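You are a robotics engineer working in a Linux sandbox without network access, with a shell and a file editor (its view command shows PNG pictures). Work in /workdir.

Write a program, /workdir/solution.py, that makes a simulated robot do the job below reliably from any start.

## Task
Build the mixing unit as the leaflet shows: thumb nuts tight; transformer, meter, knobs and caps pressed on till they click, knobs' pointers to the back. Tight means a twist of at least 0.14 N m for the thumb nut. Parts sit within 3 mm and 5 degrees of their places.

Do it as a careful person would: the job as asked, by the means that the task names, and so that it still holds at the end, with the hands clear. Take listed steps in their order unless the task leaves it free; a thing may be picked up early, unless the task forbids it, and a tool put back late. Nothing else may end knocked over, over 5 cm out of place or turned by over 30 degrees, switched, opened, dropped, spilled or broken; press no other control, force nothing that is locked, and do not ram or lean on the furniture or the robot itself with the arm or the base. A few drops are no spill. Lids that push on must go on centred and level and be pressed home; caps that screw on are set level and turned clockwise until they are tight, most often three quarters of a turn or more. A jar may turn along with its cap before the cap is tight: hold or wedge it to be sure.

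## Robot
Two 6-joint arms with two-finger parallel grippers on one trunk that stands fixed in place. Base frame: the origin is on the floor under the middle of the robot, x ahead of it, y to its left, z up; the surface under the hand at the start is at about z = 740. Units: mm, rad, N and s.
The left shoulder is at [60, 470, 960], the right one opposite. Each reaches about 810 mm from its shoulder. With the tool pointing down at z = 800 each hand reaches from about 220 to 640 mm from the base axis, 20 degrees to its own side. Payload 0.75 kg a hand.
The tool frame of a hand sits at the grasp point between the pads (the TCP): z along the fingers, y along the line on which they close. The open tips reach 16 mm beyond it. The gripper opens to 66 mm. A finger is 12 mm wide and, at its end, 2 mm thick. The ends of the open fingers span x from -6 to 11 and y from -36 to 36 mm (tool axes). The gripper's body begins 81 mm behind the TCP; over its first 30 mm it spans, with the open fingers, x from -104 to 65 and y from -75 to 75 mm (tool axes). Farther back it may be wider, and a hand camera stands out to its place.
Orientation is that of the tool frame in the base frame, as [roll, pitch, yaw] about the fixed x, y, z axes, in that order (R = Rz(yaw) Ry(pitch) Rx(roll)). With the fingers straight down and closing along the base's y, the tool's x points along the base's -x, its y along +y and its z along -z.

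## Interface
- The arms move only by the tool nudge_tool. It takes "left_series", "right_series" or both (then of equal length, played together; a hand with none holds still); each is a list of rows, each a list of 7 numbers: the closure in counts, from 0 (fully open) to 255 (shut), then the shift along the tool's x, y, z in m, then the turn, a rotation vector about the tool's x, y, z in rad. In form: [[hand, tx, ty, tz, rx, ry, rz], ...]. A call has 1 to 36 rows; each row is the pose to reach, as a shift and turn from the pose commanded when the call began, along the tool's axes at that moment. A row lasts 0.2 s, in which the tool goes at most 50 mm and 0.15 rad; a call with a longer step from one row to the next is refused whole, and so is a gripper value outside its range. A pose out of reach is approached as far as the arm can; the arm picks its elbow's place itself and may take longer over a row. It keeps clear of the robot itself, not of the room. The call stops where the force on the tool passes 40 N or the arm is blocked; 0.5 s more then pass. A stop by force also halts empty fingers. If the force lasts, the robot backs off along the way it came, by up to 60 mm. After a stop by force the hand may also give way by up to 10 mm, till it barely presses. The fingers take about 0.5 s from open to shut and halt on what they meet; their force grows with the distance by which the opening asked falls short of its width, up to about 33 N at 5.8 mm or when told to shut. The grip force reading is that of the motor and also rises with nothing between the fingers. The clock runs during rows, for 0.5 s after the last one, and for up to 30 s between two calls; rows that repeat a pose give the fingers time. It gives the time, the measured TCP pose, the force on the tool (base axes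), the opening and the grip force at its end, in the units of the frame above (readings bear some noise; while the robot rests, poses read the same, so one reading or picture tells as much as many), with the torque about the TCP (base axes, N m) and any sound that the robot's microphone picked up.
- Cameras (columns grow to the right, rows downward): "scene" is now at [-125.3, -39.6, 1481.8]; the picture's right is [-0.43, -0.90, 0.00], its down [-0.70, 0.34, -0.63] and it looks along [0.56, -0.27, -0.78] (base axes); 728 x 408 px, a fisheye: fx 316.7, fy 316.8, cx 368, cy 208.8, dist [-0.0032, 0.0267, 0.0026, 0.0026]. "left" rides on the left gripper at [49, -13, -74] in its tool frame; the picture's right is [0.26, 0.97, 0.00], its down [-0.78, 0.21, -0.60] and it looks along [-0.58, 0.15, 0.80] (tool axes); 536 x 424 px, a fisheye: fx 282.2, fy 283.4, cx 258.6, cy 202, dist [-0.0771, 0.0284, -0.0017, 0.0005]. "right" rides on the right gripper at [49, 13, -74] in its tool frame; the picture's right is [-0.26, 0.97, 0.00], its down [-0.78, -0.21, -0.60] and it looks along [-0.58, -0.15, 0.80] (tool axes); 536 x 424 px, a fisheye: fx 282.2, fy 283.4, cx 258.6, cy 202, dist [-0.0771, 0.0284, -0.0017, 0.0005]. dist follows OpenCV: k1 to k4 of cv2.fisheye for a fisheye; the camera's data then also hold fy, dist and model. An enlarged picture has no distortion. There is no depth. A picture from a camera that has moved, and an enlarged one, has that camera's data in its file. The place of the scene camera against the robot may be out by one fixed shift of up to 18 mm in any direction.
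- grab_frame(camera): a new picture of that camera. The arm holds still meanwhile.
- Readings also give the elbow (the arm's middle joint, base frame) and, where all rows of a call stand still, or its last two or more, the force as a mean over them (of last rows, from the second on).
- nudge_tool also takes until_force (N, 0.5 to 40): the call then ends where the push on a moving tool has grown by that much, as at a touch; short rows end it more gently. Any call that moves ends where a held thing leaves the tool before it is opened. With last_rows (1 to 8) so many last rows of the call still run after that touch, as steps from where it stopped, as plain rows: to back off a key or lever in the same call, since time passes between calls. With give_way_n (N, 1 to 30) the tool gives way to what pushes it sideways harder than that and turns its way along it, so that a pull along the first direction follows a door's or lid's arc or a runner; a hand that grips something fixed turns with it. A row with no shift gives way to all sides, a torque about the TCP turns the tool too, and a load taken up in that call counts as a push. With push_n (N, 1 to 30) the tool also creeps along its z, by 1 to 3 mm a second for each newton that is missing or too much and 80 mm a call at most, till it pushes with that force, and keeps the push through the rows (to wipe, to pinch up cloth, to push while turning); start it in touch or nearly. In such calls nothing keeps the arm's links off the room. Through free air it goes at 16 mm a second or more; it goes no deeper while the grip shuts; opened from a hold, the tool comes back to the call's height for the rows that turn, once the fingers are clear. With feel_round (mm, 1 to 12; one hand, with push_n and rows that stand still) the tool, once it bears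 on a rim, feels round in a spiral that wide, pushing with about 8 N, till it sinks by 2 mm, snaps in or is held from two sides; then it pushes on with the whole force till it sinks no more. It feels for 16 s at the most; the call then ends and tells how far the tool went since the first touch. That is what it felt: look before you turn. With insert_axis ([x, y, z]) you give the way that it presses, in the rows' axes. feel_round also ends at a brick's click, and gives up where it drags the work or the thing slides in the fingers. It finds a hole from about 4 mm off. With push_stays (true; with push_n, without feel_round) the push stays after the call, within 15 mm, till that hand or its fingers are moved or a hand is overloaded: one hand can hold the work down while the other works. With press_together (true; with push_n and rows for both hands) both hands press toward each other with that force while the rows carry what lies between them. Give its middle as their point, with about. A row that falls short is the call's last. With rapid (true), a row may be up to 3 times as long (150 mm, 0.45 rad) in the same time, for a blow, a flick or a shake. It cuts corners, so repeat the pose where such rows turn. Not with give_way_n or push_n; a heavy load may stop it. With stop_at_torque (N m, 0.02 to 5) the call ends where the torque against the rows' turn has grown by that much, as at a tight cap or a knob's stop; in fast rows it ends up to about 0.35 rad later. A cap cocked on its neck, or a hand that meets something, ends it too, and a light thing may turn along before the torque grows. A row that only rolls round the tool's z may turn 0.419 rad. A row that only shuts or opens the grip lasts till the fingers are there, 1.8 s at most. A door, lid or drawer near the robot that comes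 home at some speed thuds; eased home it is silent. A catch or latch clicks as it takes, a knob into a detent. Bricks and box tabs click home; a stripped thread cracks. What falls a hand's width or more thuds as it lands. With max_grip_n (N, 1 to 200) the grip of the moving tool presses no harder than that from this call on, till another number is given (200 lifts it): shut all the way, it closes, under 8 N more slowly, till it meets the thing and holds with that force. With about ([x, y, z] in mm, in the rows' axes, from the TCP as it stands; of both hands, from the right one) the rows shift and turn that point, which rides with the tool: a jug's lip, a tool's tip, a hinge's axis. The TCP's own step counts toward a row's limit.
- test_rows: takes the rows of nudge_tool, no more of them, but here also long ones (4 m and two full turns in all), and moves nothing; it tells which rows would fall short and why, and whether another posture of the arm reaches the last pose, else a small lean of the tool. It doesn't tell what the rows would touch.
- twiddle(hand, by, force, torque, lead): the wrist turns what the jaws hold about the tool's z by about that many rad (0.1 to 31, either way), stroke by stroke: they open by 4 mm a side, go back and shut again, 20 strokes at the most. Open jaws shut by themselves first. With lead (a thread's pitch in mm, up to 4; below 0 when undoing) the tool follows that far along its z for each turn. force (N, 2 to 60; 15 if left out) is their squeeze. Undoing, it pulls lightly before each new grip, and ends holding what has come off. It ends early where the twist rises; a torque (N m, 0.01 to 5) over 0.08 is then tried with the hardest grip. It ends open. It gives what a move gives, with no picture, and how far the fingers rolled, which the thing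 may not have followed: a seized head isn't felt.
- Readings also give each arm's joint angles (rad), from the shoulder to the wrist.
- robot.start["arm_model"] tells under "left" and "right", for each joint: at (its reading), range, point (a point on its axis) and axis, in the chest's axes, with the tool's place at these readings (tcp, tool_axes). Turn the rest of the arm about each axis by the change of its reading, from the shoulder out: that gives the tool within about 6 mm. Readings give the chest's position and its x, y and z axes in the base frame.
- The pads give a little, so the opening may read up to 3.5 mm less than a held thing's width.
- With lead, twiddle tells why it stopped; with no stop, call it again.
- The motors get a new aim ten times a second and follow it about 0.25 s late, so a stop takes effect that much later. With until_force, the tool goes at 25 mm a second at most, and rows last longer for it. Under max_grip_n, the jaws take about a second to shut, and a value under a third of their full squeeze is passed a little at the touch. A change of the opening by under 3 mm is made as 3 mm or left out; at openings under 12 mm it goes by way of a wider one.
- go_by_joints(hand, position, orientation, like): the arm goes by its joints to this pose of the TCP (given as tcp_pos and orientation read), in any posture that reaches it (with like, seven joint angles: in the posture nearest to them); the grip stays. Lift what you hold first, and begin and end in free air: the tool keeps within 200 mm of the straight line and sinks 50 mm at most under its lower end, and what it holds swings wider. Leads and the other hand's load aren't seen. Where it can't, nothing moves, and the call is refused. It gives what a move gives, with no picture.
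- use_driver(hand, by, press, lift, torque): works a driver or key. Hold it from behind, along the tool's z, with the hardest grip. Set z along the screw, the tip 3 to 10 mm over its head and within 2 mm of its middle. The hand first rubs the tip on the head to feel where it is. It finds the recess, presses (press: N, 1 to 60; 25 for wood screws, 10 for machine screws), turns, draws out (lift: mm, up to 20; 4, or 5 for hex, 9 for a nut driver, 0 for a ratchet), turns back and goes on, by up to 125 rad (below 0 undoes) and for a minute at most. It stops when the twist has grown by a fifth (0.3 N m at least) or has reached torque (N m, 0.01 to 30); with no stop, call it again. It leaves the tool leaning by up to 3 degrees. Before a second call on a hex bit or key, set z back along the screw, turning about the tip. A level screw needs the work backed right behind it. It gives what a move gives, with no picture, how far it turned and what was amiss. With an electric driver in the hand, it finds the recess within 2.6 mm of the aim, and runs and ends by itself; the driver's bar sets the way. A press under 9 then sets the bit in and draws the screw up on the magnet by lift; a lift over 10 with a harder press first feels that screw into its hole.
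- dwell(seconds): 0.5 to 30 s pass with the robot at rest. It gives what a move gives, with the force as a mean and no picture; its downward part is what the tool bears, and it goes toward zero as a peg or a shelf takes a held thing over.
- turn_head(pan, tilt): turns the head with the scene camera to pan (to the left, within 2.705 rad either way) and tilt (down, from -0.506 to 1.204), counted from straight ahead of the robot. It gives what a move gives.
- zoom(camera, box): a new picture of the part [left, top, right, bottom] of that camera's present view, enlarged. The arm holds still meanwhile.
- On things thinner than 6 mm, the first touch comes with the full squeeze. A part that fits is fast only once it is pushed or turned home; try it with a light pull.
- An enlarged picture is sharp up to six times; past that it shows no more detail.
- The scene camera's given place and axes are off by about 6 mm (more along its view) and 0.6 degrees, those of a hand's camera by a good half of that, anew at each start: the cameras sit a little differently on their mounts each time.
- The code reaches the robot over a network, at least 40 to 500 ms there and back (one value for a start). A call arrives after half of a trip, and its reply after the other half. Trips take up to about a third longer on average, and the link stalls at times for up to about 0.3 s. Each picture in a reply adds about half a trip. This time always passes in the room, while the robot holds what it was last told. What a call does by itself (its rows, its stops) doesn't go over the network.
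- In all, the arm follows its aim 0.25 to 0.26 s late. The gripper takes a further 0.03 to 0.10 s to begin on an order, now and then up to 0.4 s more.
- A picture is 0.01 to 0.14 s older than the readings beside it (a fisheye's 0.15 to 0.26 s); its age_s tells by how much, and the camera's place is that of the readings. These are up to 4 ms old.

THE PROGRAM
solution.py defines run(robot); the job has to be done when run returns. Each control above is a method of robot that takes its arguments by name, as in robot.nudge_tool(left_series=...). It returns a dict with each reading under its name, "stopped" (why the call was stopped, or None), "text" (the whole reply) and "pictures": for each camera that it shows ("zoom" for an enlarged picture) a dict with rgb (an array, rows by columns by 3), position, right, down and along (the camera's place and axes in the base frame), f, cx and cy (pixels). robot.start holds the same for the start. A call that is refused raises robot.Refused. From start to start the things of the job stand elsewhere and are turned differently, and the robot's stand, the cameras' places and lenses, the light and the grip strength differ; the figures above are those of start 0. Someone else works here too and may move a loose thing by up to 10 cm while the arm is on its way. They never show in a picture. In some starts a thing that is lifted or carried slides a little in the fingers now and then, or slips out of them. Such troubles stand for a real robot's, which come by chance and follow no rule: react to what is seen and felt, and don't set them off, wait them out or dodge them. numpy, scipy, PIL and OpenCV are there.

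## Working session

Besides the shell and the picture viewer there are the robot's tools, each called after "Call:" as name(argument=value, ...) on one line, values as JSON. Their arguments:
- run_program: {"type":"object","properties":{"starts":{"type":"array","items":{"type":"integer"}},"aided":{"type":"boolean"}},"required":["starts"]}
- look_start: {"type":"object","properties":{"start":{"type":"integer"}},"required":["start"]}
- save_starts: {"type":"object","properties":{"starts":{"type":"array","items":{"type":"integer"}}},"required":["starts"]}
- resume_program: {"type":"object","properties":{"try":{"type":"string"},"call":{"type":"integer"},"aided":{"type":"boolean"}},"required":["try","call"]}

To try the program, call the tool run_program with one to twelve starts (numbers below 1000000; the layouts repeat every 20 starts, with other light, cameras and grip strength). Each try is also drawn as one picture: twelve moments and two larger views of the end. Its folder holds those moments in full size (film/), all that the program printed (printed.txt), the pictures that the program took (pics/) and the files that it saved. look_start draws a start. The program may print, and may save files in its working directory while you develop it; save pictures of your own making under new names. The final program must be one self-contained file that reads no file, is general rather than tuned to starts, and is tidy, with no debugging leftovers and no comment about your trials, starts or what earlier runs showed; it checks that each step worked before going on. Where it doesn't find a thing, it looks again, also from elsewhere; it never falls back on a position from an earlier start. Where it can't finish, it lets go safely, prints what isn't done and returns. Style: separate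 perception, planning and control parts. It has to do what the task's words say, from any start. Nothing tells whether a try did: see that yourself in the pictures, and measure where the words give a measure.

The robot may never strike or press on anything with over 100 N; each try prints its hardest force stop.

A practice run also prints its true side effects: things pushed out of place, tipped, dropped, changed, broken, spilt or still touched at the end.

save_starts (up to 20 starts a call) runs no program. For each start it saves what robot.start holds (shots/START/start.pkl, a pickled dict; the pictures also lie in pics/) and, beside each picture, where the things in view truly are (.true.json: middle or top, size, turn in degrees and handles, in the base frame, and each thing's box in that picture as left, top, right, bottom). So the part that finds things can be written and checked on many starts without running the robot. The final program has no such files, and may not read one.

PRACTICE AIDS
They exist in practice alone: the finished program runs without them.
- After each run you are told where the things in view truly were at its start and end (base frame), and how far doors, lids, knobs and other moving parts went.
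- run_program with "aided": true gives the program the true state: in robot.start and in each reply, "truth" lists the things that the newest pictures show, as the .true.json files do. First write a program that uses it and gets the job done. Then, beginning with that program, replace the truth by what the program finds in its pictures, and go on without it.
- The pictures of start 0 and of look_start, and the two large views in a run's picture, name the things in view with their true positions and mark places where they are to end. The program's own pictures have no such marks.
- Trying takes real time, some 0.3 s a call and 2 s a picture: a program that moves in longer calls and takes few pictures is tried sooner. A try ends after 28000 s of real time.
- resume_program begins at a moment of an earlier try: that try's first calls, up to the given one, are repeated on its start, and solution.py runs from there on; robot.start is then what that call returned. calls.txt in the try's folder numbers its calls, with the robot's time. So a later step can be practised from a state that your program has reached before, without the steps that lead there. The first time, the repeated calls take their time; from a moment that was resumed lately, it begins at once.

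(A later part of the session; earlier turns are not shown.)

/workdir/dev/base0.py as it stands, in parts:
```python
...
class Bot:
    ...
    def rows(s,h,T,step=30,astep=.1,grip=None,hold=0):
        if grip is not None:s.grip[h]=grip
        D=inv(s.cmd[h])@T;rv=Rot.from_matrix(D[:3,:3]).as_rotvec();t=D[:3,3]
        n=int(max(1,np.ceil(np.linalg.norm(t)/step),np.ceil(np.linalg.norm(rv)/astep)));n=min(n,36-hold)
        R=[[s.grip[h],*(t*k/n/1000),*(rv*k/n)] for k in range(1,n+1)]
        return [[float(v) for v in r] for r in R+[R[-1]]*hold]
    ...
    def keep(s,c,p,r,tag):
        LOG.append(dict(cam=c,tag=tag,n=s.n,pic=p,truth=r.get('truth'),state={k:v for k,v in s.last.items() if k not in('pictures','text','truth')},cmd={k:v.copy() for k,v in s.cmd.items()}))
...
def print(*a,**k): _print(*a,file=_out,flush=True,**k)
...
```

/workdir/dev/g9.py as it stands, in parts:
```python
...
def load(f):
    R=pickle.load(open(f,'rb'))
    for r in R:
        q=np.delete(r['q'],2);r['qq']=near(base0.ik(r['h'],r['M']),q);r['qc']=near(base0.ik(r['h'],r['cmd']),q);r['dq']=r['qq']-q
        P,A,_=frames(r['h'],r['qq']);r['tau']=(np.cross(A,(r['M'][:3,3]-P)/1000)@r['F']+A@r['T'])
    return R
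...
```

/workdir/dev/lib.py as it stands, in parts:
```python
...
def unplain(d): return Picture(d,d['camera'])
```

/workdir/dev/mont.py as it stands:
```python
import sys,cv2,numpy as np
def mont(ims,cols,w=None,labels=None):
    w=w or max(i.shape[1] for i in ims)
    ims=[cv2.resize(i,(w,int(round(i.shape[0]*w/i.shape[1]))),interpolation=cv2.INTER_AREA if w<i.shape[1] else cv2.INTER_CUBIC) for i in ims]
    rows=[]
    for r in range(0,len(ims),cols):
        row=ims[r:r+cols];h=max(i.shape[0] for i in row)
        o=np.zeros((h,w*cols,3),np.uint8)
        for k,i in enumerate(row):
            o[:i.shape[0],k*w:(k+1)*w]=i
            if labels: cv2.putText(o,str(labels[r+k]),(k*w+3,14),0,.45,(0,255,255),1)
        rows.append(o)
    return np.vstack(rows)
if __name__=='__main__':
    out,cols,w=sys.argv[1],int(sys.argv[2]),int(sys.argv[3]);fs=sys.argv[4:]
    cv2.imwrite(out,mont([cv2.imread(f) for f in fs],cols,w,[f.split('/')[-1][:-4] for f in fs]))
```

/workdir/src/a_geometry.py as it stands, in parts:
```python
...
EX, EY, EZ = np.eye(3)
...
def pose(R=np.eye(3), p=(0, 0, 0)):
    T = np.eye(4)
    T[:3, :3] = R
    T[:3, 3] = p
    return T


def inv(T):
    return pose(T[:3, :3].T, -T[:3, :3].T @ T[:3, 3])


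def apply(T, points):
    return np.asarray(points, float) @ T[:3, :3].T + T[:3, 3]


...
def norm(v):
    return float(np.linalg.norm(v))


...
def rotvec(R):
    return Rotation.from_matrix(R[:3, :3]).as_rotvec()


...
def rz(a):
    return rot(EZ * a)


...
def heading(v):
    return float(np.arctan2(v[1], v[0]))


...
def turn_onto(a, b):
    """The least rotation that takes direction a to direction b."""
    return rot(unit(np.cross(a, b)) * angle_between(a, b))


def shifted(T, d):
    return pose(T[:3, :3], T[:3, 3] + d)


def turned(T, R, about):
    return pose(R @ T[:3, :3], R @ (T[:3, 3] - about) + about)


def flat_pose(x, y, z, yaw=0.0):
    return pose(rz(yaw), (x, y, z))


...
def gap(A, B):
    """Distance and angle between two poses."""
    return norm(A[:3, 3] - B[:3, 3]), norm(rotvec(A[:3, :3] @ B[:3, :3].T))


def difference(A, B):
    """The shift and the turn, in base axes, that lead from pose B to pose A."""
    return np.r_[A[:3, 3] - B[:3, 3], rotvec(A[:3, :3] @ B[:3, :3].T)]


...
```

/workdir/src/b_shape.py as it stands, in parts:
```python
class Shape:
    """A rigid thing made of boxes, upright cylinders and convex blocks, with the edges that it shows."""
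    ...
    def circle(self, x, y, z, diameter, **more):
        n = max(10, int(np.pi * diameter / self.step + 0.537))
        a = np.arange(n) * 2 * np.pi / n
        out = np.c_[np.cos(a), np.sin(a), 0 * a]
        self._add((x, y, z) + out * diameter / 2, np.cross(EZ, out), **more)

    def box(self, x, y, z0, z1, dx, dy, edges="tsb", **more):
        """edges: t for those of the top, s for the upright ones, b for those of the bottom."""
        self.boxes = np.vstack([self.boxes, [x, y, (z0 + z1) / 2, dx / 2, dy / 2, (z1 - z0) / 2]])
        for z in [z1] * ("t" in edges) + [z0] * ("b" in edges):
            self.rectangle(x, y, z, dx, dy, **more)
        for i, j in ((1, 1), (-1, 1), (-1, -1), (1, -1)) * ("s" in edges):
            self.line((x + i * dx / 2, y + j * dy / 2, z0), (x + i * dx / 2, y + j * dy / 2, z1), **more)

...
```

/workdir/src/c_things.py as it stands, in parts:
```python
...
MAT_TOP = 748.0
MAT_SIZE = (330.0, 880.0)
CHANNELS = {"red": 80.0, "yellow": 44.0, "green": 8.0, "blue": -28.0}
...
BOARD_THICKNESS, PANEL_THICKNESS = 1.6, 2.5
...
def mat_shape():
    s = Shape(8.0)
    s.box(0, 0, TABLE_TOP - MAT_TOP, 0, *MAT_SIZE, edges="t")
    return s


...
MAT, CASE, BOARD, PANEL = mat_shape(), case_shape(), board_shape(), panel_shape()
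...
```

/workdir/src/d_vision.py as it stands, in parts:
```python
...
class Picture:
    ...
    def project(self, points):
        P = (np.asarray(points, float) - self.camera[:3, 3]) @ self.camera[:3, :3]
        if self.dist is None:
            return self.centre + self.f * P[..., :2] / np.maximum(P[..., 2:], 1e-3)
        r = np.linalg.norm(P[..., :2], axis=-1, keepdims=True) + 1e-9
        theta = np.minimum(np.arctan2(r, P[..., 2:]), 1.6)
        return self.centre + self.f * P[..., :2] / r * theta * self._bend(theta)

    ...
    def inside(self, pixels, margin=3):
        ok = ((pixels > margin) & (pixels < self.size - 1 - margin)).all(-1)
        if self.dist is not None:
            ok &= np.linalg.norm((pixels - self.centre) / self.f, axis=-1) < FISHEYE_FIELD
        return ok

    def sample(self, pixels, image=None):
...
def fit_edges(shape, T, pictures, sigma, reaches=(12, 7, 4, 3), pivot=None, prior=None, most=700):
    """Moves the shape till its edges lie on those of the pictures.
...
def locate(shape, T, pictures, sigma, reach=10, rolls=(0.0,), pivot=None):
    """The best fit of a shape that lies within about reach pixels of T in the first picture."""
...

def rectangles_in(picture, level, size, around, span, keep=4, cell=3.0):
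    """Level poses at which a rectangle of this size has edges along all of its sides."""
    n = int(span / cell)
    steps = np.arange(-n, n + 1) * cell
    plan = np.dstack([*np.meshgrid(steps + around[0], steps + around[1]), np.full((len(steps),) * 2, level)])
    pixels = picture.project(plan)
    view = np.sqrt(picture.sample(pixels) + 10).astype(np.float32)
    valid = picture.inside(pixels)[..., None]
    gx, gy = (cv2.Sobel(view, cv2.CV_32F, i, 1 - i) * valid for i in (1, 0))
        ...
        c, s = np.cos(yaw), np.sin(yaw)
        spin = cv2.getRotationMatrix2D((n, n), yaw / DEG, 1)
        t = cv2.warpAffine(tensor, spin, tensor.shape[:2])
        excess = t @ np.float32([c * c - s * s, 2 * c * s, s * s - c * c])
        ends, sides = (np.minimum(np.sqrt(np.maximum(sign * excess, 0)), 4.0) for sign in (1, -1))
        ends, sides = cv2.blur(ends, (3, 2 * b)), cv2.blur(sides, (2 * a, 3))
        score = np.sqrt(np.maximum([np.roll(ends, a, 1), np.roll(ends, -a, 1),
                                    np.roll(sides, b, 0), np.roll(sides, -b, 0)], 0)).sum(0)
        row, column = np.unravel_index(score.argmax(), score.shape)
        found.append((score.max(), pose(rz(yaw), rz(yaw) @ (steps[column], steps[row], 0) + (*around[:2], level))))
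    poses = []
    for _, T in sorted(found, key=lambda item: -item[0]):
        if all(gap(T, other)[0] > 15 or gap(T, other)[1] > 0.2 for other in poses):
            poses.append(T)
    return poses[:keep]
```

View /tmp/r11.png

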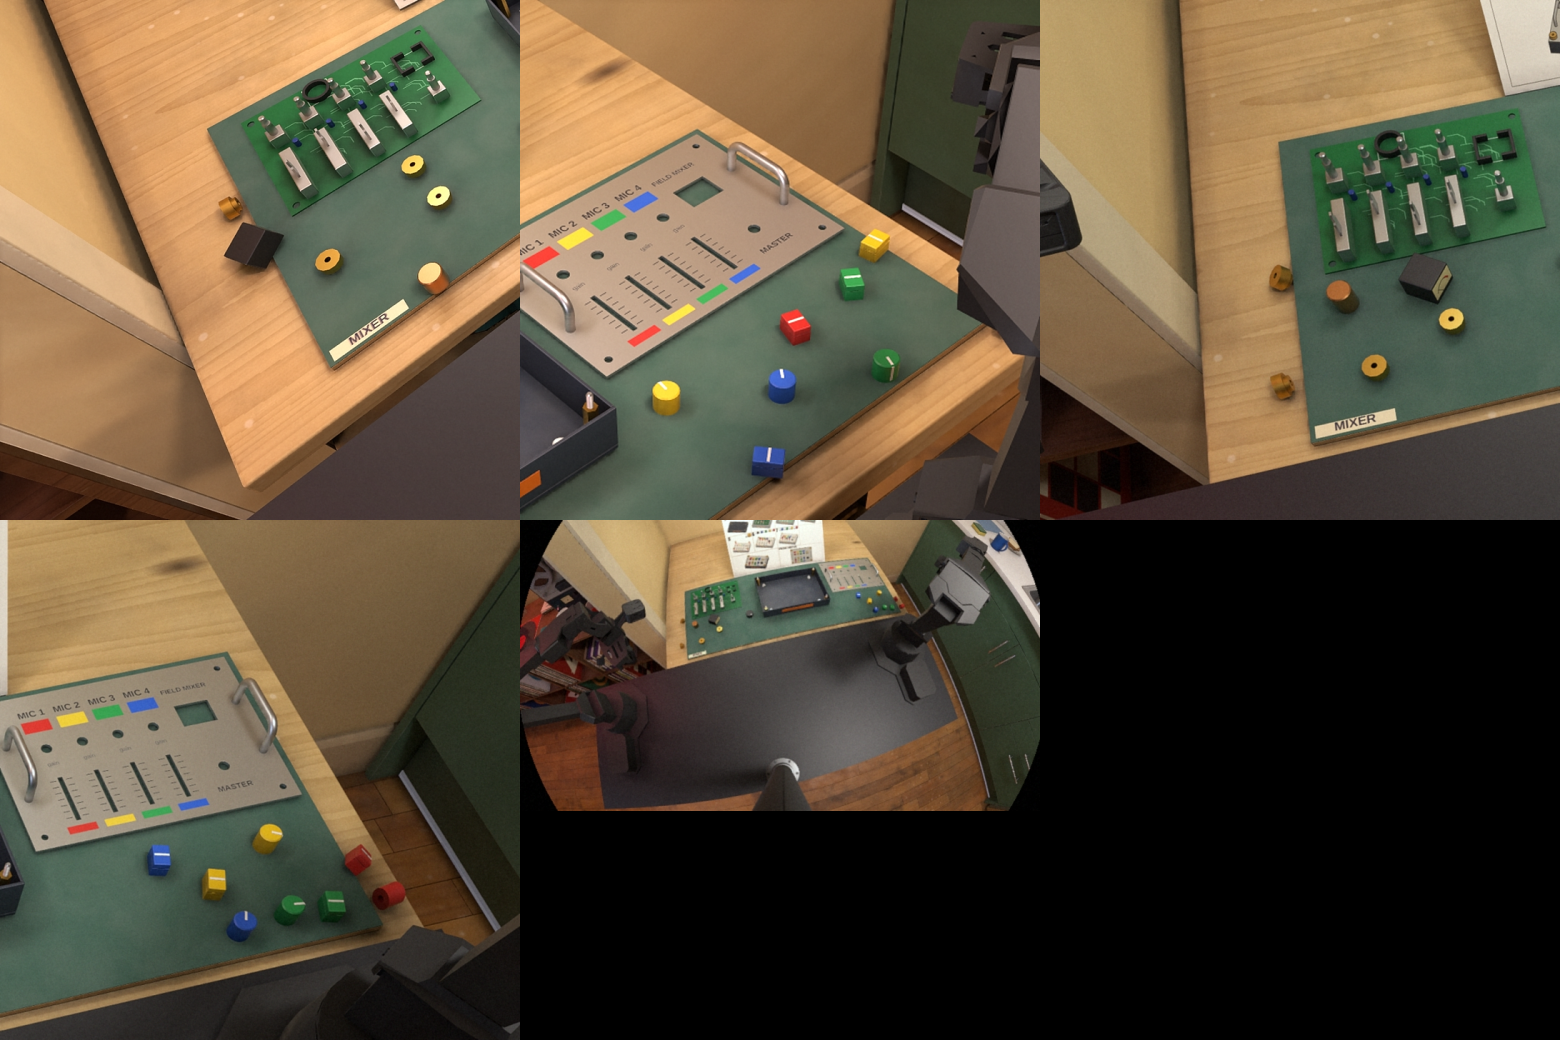

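```bash
cd /workdir/dev; grep -ho '"name": "kit board"[^}]*' ../shots/*/pics/*.true.json | cut -c1-110 | sort | uniq -c | head -12; cat > g15.py <<'E'
from lib import *
def both(dx=0):
    s=Shape(2.5)
    for S,o in((BOARD,(75,305,0)),(PANEL,(70,-300,0))):
        r=S.rows.copy();r[:,:3]+=o;s.rows=np.vstack([s.rows,r]);b=S.boxes.copy();b[:,:3]+=o;s.boxes=np.vstack([s.boxes,b]);c=S.cylinders.copy();c[:,:2]+=o[:2];s.cylinders=np.vstack([s.cylinders,c])
    return s
S=both()
def mat(q):
    s=Shape(4);s.box(q['x'],q['y'],-8,0,q['l'],q['w'],'t');return s
for r,M in(('009_start0',(459,-348)),('009_start26',(459,-348)),('009_start11',(409,-198))):
    k=pickle.load(open(f'../runs/{r}/keep.pkl','rb'));tiles=[unplain(d) for d in k['tiles']];w=unplain(k['wide']);T=flat_pose(*M,748)
    f=locate(S,T,[w]+tiles,[10,10,10,.015,.015,.015],8);E=T@inv(f.T);print(r,f.score,difference(f.T,T))
    for p in tiles: p.camera=E@p.camera
    out=[]
    for a,b,n in[((-100,440),(100,440),EY),((-100,-440),(100,-440),-EY),((165,250),(165,430),EX),((165,-250),(165,-430),EX),((-165,100),(-165,330),-EX),((-165,-100),(-165,-400),-EX)]:
        P=np.linspace([*a,0],[*b,0],60)[:,None]+np.arange(-15,25,.25)[:,None]*n;P=apply(T,P);p=max(tiles,key=lambda p:p.inside(p.project(P)).mean());ok=p.inside(p.project(P)).all(1)
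        prof=np.median(p.sample(p.project(P))[ok],0);g=np.linalg.norm(np.gradient(np.sqrt(prof),axis=0),axis=1);pk=[i for i in range(1,len(g)-1) if g[i]>g[i-1] and g[i]>=g[i+1] and g[i]>.25*g.max()]
        out.append([(-15+i*.25,round(float(g[i]),2)) for i in pk])
    print(out)
    for n,Sh,o in(('case',CASE,(10,0,0)),('board',BOARD,(75,305,0)),('panel',PANEL,(70,-300,0))):
        f=locate(Sh,shifted(T,o),sorted(tiles,key=lambda p:norm(p.project(T[:3,3]+o)-364)),[5,5,3,.001,.001,.02],10);print(n,round(f.score,2),(f.T[:3,3]-T[:3,3]),rotvec(f.T)[2]*1e3)
E
python3 g15.py
```

```text
009_start0 0.54811603355437 [ 8.12 -6.32  6.67 -0.    0.02 -0.01]
[[(-1.0, 0.33), (0.5, 0.23), (1.25, 0.25), (2.0, 0.27), (3.0, 0.21)], [(-7.25, 0.43), (-1.75, 0.51)], [(-11.75, 0.53)], [(-8.25, 0.36), (-2.75, 0.52)], [(21.5, 0.32), (22.5, 0.35), (23.25, 0.27)], [(-3.25, 0.09), (1.0, 0.12), (14.5, 0.16), (16.25, 0.21), (17.25, 0.18), (18.25, 0.18), (19.25, 0.15), (20.0, 0.19), (21.75, 0.34), (22.25, 0.33)]]
case 0.85 [-2.3  -0.15  2.55] 11.698076829528611
board 0.59 [ 65.92 305.22  -0.39] 11.114847637616823
panel 0.97 [  60.35 -298.23    2.13] 11.519004650547409
009_start26 0.6690658833454117 [12.97 -6.61  9.24 -0.01 -0.    0.  ]
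[[(-0.25, 0.3), (2.5, 0.32), (4.25, 0.15), (6.0, 0.3), (6.5, 0.31), (8.5, 0.48), (11.25, 0.33), (13.25, 0.17), (17.0, 0.19), (17.5, 0.16), (20.75, 0.22)], [(-13.5, 0.55), (-8.5, 0.58), (23.5, 0.69)], [(-14.5, 0.16), (-13.75, 0.17), (-12.5, 0.17), (4.25, 0.55), (4.75, 0.56)], [(-8.0, 0.47), (-2.75, 0.59)], [(5.75, 0.3), (6.75, 0.34), (8.5, 0.18), (9.75, 0.32), (11.25, 0.7), (14.0, 0.22), (17.5, 0.22), (18.0, 0.21)], [(8.25, 0.23), (9.5, 0.33), (10.25, 0.19), (12.25, 0.27), (14.0, 0.53), (18.0, 0.15), (18.5, 0.15), (20.25, 0.2)]]
case 0.85 [10.26 -0.03 -0.1 ] -3.1883375709969055
board 0.89 [ 75.54 305.03  -0.61] -3.273962880101366
panel 0.97 [  70.12 -300.33   -5.38] -2.889924559602033
009_start11 0.6323048830431627 [ 9.12  1.81  3.16  0.01 -0.04  0.01]
[[(-1.25, 0.39), (-0.5, 0.39), (2.0, 0.15)], [(-8.5, 0.51), (-7.25, 0.34), (0.0, 0.36), (1.0, 0.49), (2.0, 0.32)], [(-5.75, 0.57)], [(-7.75, 0.44), (-2.75, 0.56)], [(4.0, 0.3), (4.75, 0.25), (8.25, 0.63), (20.0, 1.0)], [(7.75, 0.56), (19.75, 1.17)]]
case 0.56 [17.38 -2.92 -6.94] -1.904514506269589
board 0.76 [ 74.57 305.27  -5.71] -4.437979815989808
panel 0.75 [  66.68 -296.72    4.08] 10.541658361568865
```

```bash
cd /workdir/dev; cat > g15.py <<'E'
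from lib import *
for r,M in(('009_start0',(459,-348)),('009_start26',(459,-348)),('009_start11',(409,-198))):
    k=pickle.load(open(f'../runs/{r}/keep.pkl','rb'));tiles=[unplain(d) for d in k['tiles']];w=unplain(k['wide']);T=flat_pose(*M,748);eye=w.camera[:3,3]
    A=[];B=[]
    for n,Sh,o in(('board',BOARD,(75,305,0)),('panel',PANEL,(70,-300,0))):
        T0=shifted(T,o);p=min(tiles,key=lambda p:norm(p.project(T0[:3,3])-364))
        f=locate(Sh,T0,[p],[10,10,10,.02,.02,.02],50,pivot=eye);E=T0@inv(f.T);print(r,n,round(f.score,2),apply(E,eye)-eye,rotvec(E)*1e3,f.sigma[3:]*1e3)
        P=np.array([(60,90,0),(-60,90,0),(60,-90,0),(-60,-90,0)]);A+=[apply(f.T,P)];B+=[apply(T0,P)]
        f=locate(Sh,f.T,[w],[10,10,10,.02,.02,.02],3,pivot=eye);E=T0@inv(f.T);print('    wide',round(f.score,2),apply(E,eye)-eye,rotvec(E)*1e3)
    A=np.vstack(A);B=np.vstack(B);R=Rotation.align_vectors(B-B.mean(0),A-A.mean(0))[0].as_matrix();E=pose(R,B.mean(0)-R@A.mean(0));print('  joint',apply(E,eye)-eye,rotvec(E)*1e3,abs(apply(E,A)-B).max(0))
    for p in tiles: p.camera=E@p.camera
    out=[]
    for a,b,n in[((-100,440),(100,440),EY),((-100,-440),(100,-440),-EY),((165,250),(165,430),EX),((165,-250),(165,-430),EX),((-165,100),(-165,330),-EX),((-165,-100),(-165,-400),-EX)]:
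        P=np.linspace([*a,0],[*b,0],60)[:,None]+np.arange(-10,30,.25)[:,None]*n;P=apply(T,P);p=max(tiles,key=lambda p:p.inside(p.project(P)).mean());ok=p.inside(p.project(P)).all(1)
        prof=np.median(p.sample(p.project(P))[ok],0);g=np.linalg.norm(np.gradient(np.sqrt(prof),axis=0),axis=1);pk=[i for i in range(1,len(g)-1) if g[i]==g[max(0,i-6):i+6].max() and g[i]>.25*g.max()]
        out.append([(-10+i*.25,round(float(g[i]),1)) for i in pk])
    print(out)
E
python3 g15.py; grep -h -i -o '"name": "[^"]*"' ../shots/*/pics/*.true.json | sort | uniq -c | sort -rn | head -14
```

```text
009_start0 board 0.88 [-0.79  6.81 -7.3 ] [ 3.85 -6.94 -4.72] [1.   1.19 0.65]
    wide 0.76 [ 0.05  5.15 -2.59] [ 5.29  9.45 -5.21]
009_start0 panel 0.98 [ 1.91  6.26 -6.92] [ 4.35 -4.   -4.54] [0.79 0.81 0.6 ]
    wide 0.81 [ 17.1   -3.97 -23.83] [  7.8   -4.13 -11.93]
  joint [ 0.27  4.05 -6.4 ] [ 6.69 -5.51 -3.71] [0.13 0.09 0.41]
[[(-0.25, 0.3), (2.0, 0.3)], [(-7.75, 0.4), (-2.0, 0.5)], [(3.75, 0.5)], [(-2.25, 0.4), (3.0, 0.5)], [(5.5, 0.3), (10.25, 0.7), (17.25, 0.2)], [(6.5, 0.3), (10.5, 0.6), (16.25, 0.3)]]
009_start26 board 0.89 [-10.59   8.86  -4.97] [-1.26  2.5  -2.52] [1.09 1.33 0.7 ]
    wide 0.76 [-5.52 -8.14 -7.85] [24.01  5.24 -5.41]
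009_start26 panel 0.98 [-8.98  9.26 -3.89] [-1.69  5.24 -2.41] [0.75 0.73 0.59]
    wide 0.79 [ 3.74 11.56 12.64] [-13.34  37.75   3.85]
  joint [-9.62  8.69 -4.08] [-0.47  3.85 -3.01] [0.07 0.12 0.22]
[[(0.0, 0.3), (2.5, 0.3), (7.25, 0.3), (9.25, 0.3), (10.75, 0.4), (15.25, 0.2), (20.0, 0.2), (23.75, 0.1)], [(-7.5, 0.5), (-2.0, 0.6)], [(4.0, 0.6)], [(-2.25, 0.5), (3.0, 0.6)], [(6.25, 0.3), (10.75, 0.8), (17.75, 0.2)], [(5.75, 0.3), (10.75, 0.6), (16.75, 0.3)]]
009_start11 board 0.87 [-8.07  1.04 -2.4 ] [ 0.33 -1.15 -6.39] [1.04 1.13 0.71]
    wide 0.76 [-11.63  -2.08   1.18] [  5.87  12.27 -10.08]
009_start11 panel 0.98 [-4.65  0.52 -2.51] [ 0.63  2.13 -6.25] [0.81 0.77 0.61]
    wide 0.8 [  2.44 -13.23  -8.73] [11.41  2.56 -7.  ]
  joint [-6.68 -2.68 -1.92] [ 3.9   0.44 -4.68] [0.22 0.2  0.51]
[[(-0.5, 0.4)], [(-8.0, 0.5), (-2.0, 0.6)], [(4.0, 0.6)], [(-2.0, 0.4), (3.0, 0.5)], [(5.25, 0.3), (10.0, 0.6), (22.0, 1.0)], [(10.25, 0.5), (22.25, 1.1)]]
    240 "name": "thumb nut"
    240 "name": "gain knob"
    237 "name": "fader cap"
     60 "name": "mixing unit panel"
     60 "name": "level meter"
     60 "name": "copper transformer"
     60 "name": "circuit board"
      3 "name": "master knob"
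```

```bash
cd /workdir; python3 - <<'E'
s=open('src/c_things.py').read()
s=s.replace('MAT_SIZE = (330.0, 880.0)','MAT_SIZE = (339.0, 878.5)').replace('''*MAT_SIZE, edges="t")
    return s''','''*MAT_SIZE, edges="tb")
    return s''')
open('src/c_things.py','w').write(s)
E
cat > src/i_survey.py <<'E'
# =====================================================================================
# Perception: the survey of the table from the head
# =====================================================================================

FIXTURES = {"case": (CASE, (179.4, 259.2), 39.3), "board": (BOARD, (150, 210), BOARD_THICKNESS),
            "panel": (PANEL, (180, 260), PANEL_THICKNESS)}
FLAT = [5, 5, 0.05, 1e-4, 1e-4, 0.03]


def nearest_first(pictures, point):
    """The pictures that show a point, the one with it nearest to its middle first."""
    return sorted((p for p in pictures if p.inside(p.project(point), -80)),
                  key=lambda p: norm(p.project(point) - p.size / 2))


def find_mat(wide):
    fits = [locate(MAT, T, [wide], [12, 12, 12, 0.012, 0.012, 0.03], 4)
            for T in rectangles_in(wide, MAT_TOP, MAT_SIZE, (450, -250), 750, cell=5.0)]
    return max(fits, key=lambda f: f.score)


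def find_fixture(name, wide, tiles, mat, sigma):
    """The best fit of the case, the board or the panel that lies anywhere on the mat."""
    shape, size, rim = FIXTURES[name]
    level = mat[2, 3]
    fits = []
    for T in rectangles_in(wide, level + rim, size, mat[:3, 3], 560, keep=5, cell=4.0):
        for half_turn in (0, np.pi):
            start = shifted(T, -rim * EZ) @ pose(rz(half_turn))
            views = nearest_first(tiles, start[:3, 3])
            if views:
                fits.append(locate(shape, start, views, sigma, 12))
            if fits and fits[-1].score > 0.8:
                return fits[-1]
    return max(fits, key=lambda f: f.score, default=None)


def levelling(resting, eye):
    """The change of the world that puts these sizes and poses level on top of the mat."""
    points = np.vstack([apply(T, [(i * size[0] / 2, j * size[1] / 2, 0) for i in (1, -1) for j in (1, -1)])
                        for size, T in resting])
    middle = points.mean(0)
    normal = np.linalg.svd(points - middle)[2][2]
    change = turned(np.eye(4), turn_onto(normal * np.sign(normal[2]), EZ), eye)
    return shifted(change, EZ * (MAT_TOP - apply(change, middle)[2]))


def laid_flat(T, level=MAT_TOP):
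    return flat_pose(T[0, 3], T[1, 3], level, heading(T[:, 0]))


E
cd dev; cat > g16.py <<'E'
from lib import *
def survey(k):
    tiles=[unplain(d) for d in k['tiles']];w=unplain(k['wide']);t=time.time()
    f=find_mat(w);f=fit_edges(MAT,f.T,tiles,[12,12,12,.012,.012,.03],(12,8,5,3));sc=[f.score]
    E=levelling([(MAT_SIZE,f.T)],w.camera[:3,3]);mat=E@f.T
    for p in tiles+[w]: p.camera=E@p.camera
    F={n:find_fixture(n,w,tiles,mat,[5,5,2,.005,.005,.03]) for n in FIXTURES}
    E=levelling([(MAT_SIZE,mat)]+[(FIXTURES[n][1],F[n].T) for n in('board','panel')],w.camera[:3,3]);mat=laid_flat(E@mat)
    for p in tiles+[w]: p.camera=E@p.camera
    out={}
    for n in F:
        T=laid_flat(E@F[n].T);f=fit_edges(FIXTURES[n][0],T,nearest_first(tiles,T[:3,3]),FLAT,(4,3));out[n]=f.T;sc+=[f.score]
        if __name__=='__main__':print('  ',n,(inv(mat)@f.T)[:3,3],round(rotvec(inv(mat)@f.T)[2]*1e3,1),'free z',round((E@F[n].T)[2,3]-748,2),rotvec(E@F[n].T)[:2]*1e3)
    if __name__=='__main__':print(np.array(sc),mat[:3,3],rotvec(mat)[2],rotvec(E)*1e3,time.time()-t)
    return w,tiles,mat,out
if __name__=='__main__':
  for r in sys.argv[1:]: survey(pickle.load(open(r+'/keep.pkl','rb')))
E
python3 g16.py ../runs/009_*
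```

```text
   case [  41.2  -273.     -0.01] -3132.5 free z 0.54 [19.73 14.95]
   board [ 76.49 304.31   0.  ] -0.9 free z 0.24 [0.44 0.95]
   panel [13.11 -0.75 -0.05] -1.1 free z -1.03 [-1.97  6.37]
[0.96 0.46 0.89 0.31] [ 458.75 -351.37  748.  ] 0.005028203145535604 [-0.24 -1.83  0.  ] 1.853572130203247
   case [  42.29 -280.84   -0.02] -3141.0 free z -7.78 [-31.1    4.55]
   board [ 75.09 304.47  -0.08] -1.2 free z -1.7 [ 2.66 11.18]
   panel [39.76 -3.74 -0.  ] -1.9 free z 2.41 [  5.16 -33.28]
[0.94 0.26 0.83 0.27] [ 408.84 -193.75  748.  ] 0.006374520464352685 [2.09 6.06 0.  ] 1.8243553638458252
   case [  40.71 -277.34    0.03] 3137.9 free z -4.87 [18.27 -0.78]
   board [ 76.6  304.48  -0.02] -1.8 free z 0.02 [0.2  4.75]
   panel [11.59 -1.39 -0.  ] 3124.2 free z -0.78 [-19.2   10.41]
[0.95 0.39 0.89 0.3 ] [ 464.92 -355.13  748.  ] 0.0036642223799958906 [0.52 2.23 0.  ] 1.7829630374908447
```

```bash
cd /workdir; python3 - <<'E'
s=open('src/d_vision.py').read()
s=s.replace('''        row, column = np.unravel_index(score.argmax(), score.shape)
        found.append((score.max(), pose(rz(yaw), rz(yaw) @ (steps[column], steps[row], 0) + (*around[:2], level))))
''','''        for _ in range(keep):
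            _, best, _, (column, row) = cv2.minMaxLoc(score)
            found.append((best, pose(rz(yaw), rz(yaw) @ (steps[column], steps[row], 0) + (*around[:2], level))))
            cv2.circle(score, (column, row), 4, 0.0, -1)
''').replace('''    poses = []
    for _, T in sorted(found, key=lambda item: -item[0]):
        if all(gap(T, other)[0] > 15 or gap(T, other)[1] > 0.2 for other in poses):
            poses.append(T)
    return poses[:keep]
''','''    return distinct([T for _, T in sorted(found, key=lambda item: -item[0])], keep, 15, 0.2)
''').replace('''def rectangles_in''','''def distinct(poses, keep, shift, turn):
    """The first poses that differ from each other by more than this shift or this turn."""
    kept = []
    for T in poses:
        if len(kept) < keep and all((np.array(gap(T, other)) > (shift, turn)).any() for other in kept):
            kept.append(T)
    return kept


def rectangles_in''')
open('src/d_vision.py','w').write(s)
E
cd dev; python3 g16.py ../runs/009_*
```

```text
   case [13.4  -1.78  0.15] -1.3 free z 2.88 [-0.06  0.41]
   board [ 76.   304.3   -0.03] -1.2 free z -0.34 [1.66 2.41]
   panel [  71.13 -300.67    0.01] -0.8 free z 0.4 [ 0.91 -0.05]
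[0.96 0.78 0.88 0.98] [ 457.68 -350.48  748.  ] 0.005027800939266778 [ 0.99 -0.36  0.  ] 1.348076581954956
   case [13.41 -0.72  0.13] -1.6 free z 3.11 [0.49 1.38]
   board [ 75.88 304.64  -0.04] -0.8 free z -0.58 [2.04 3.9 ]
   panel [  70.95 -300.25   -0.  ] -0.5 free z 0.52 [1.29 0.76]
[0.94 0.76 0.86 0.98] [ 414.02 -194.18  748.  ] 0.006367164074027873 [ 1.5  -1.22  0.  ] 1.130596399307251
   case [13.57 -1.43  0.14] -2.7 free z 3.17 [-0.4   0.69]
   board [ 76.21 304.47  -0.02] -1.8 free z -0.35 [0.66 1.93]
   panel [  71.24 -300.7     0.01] -1.4 free z 0.32 [0.33 0.22]
[0.95 0.77 0.89 0.98] [ 466.99 -354.79  748.  ] 0.0036633435084106147 [ 0.98 -0.58  0.  ] 1.184823989868164
```

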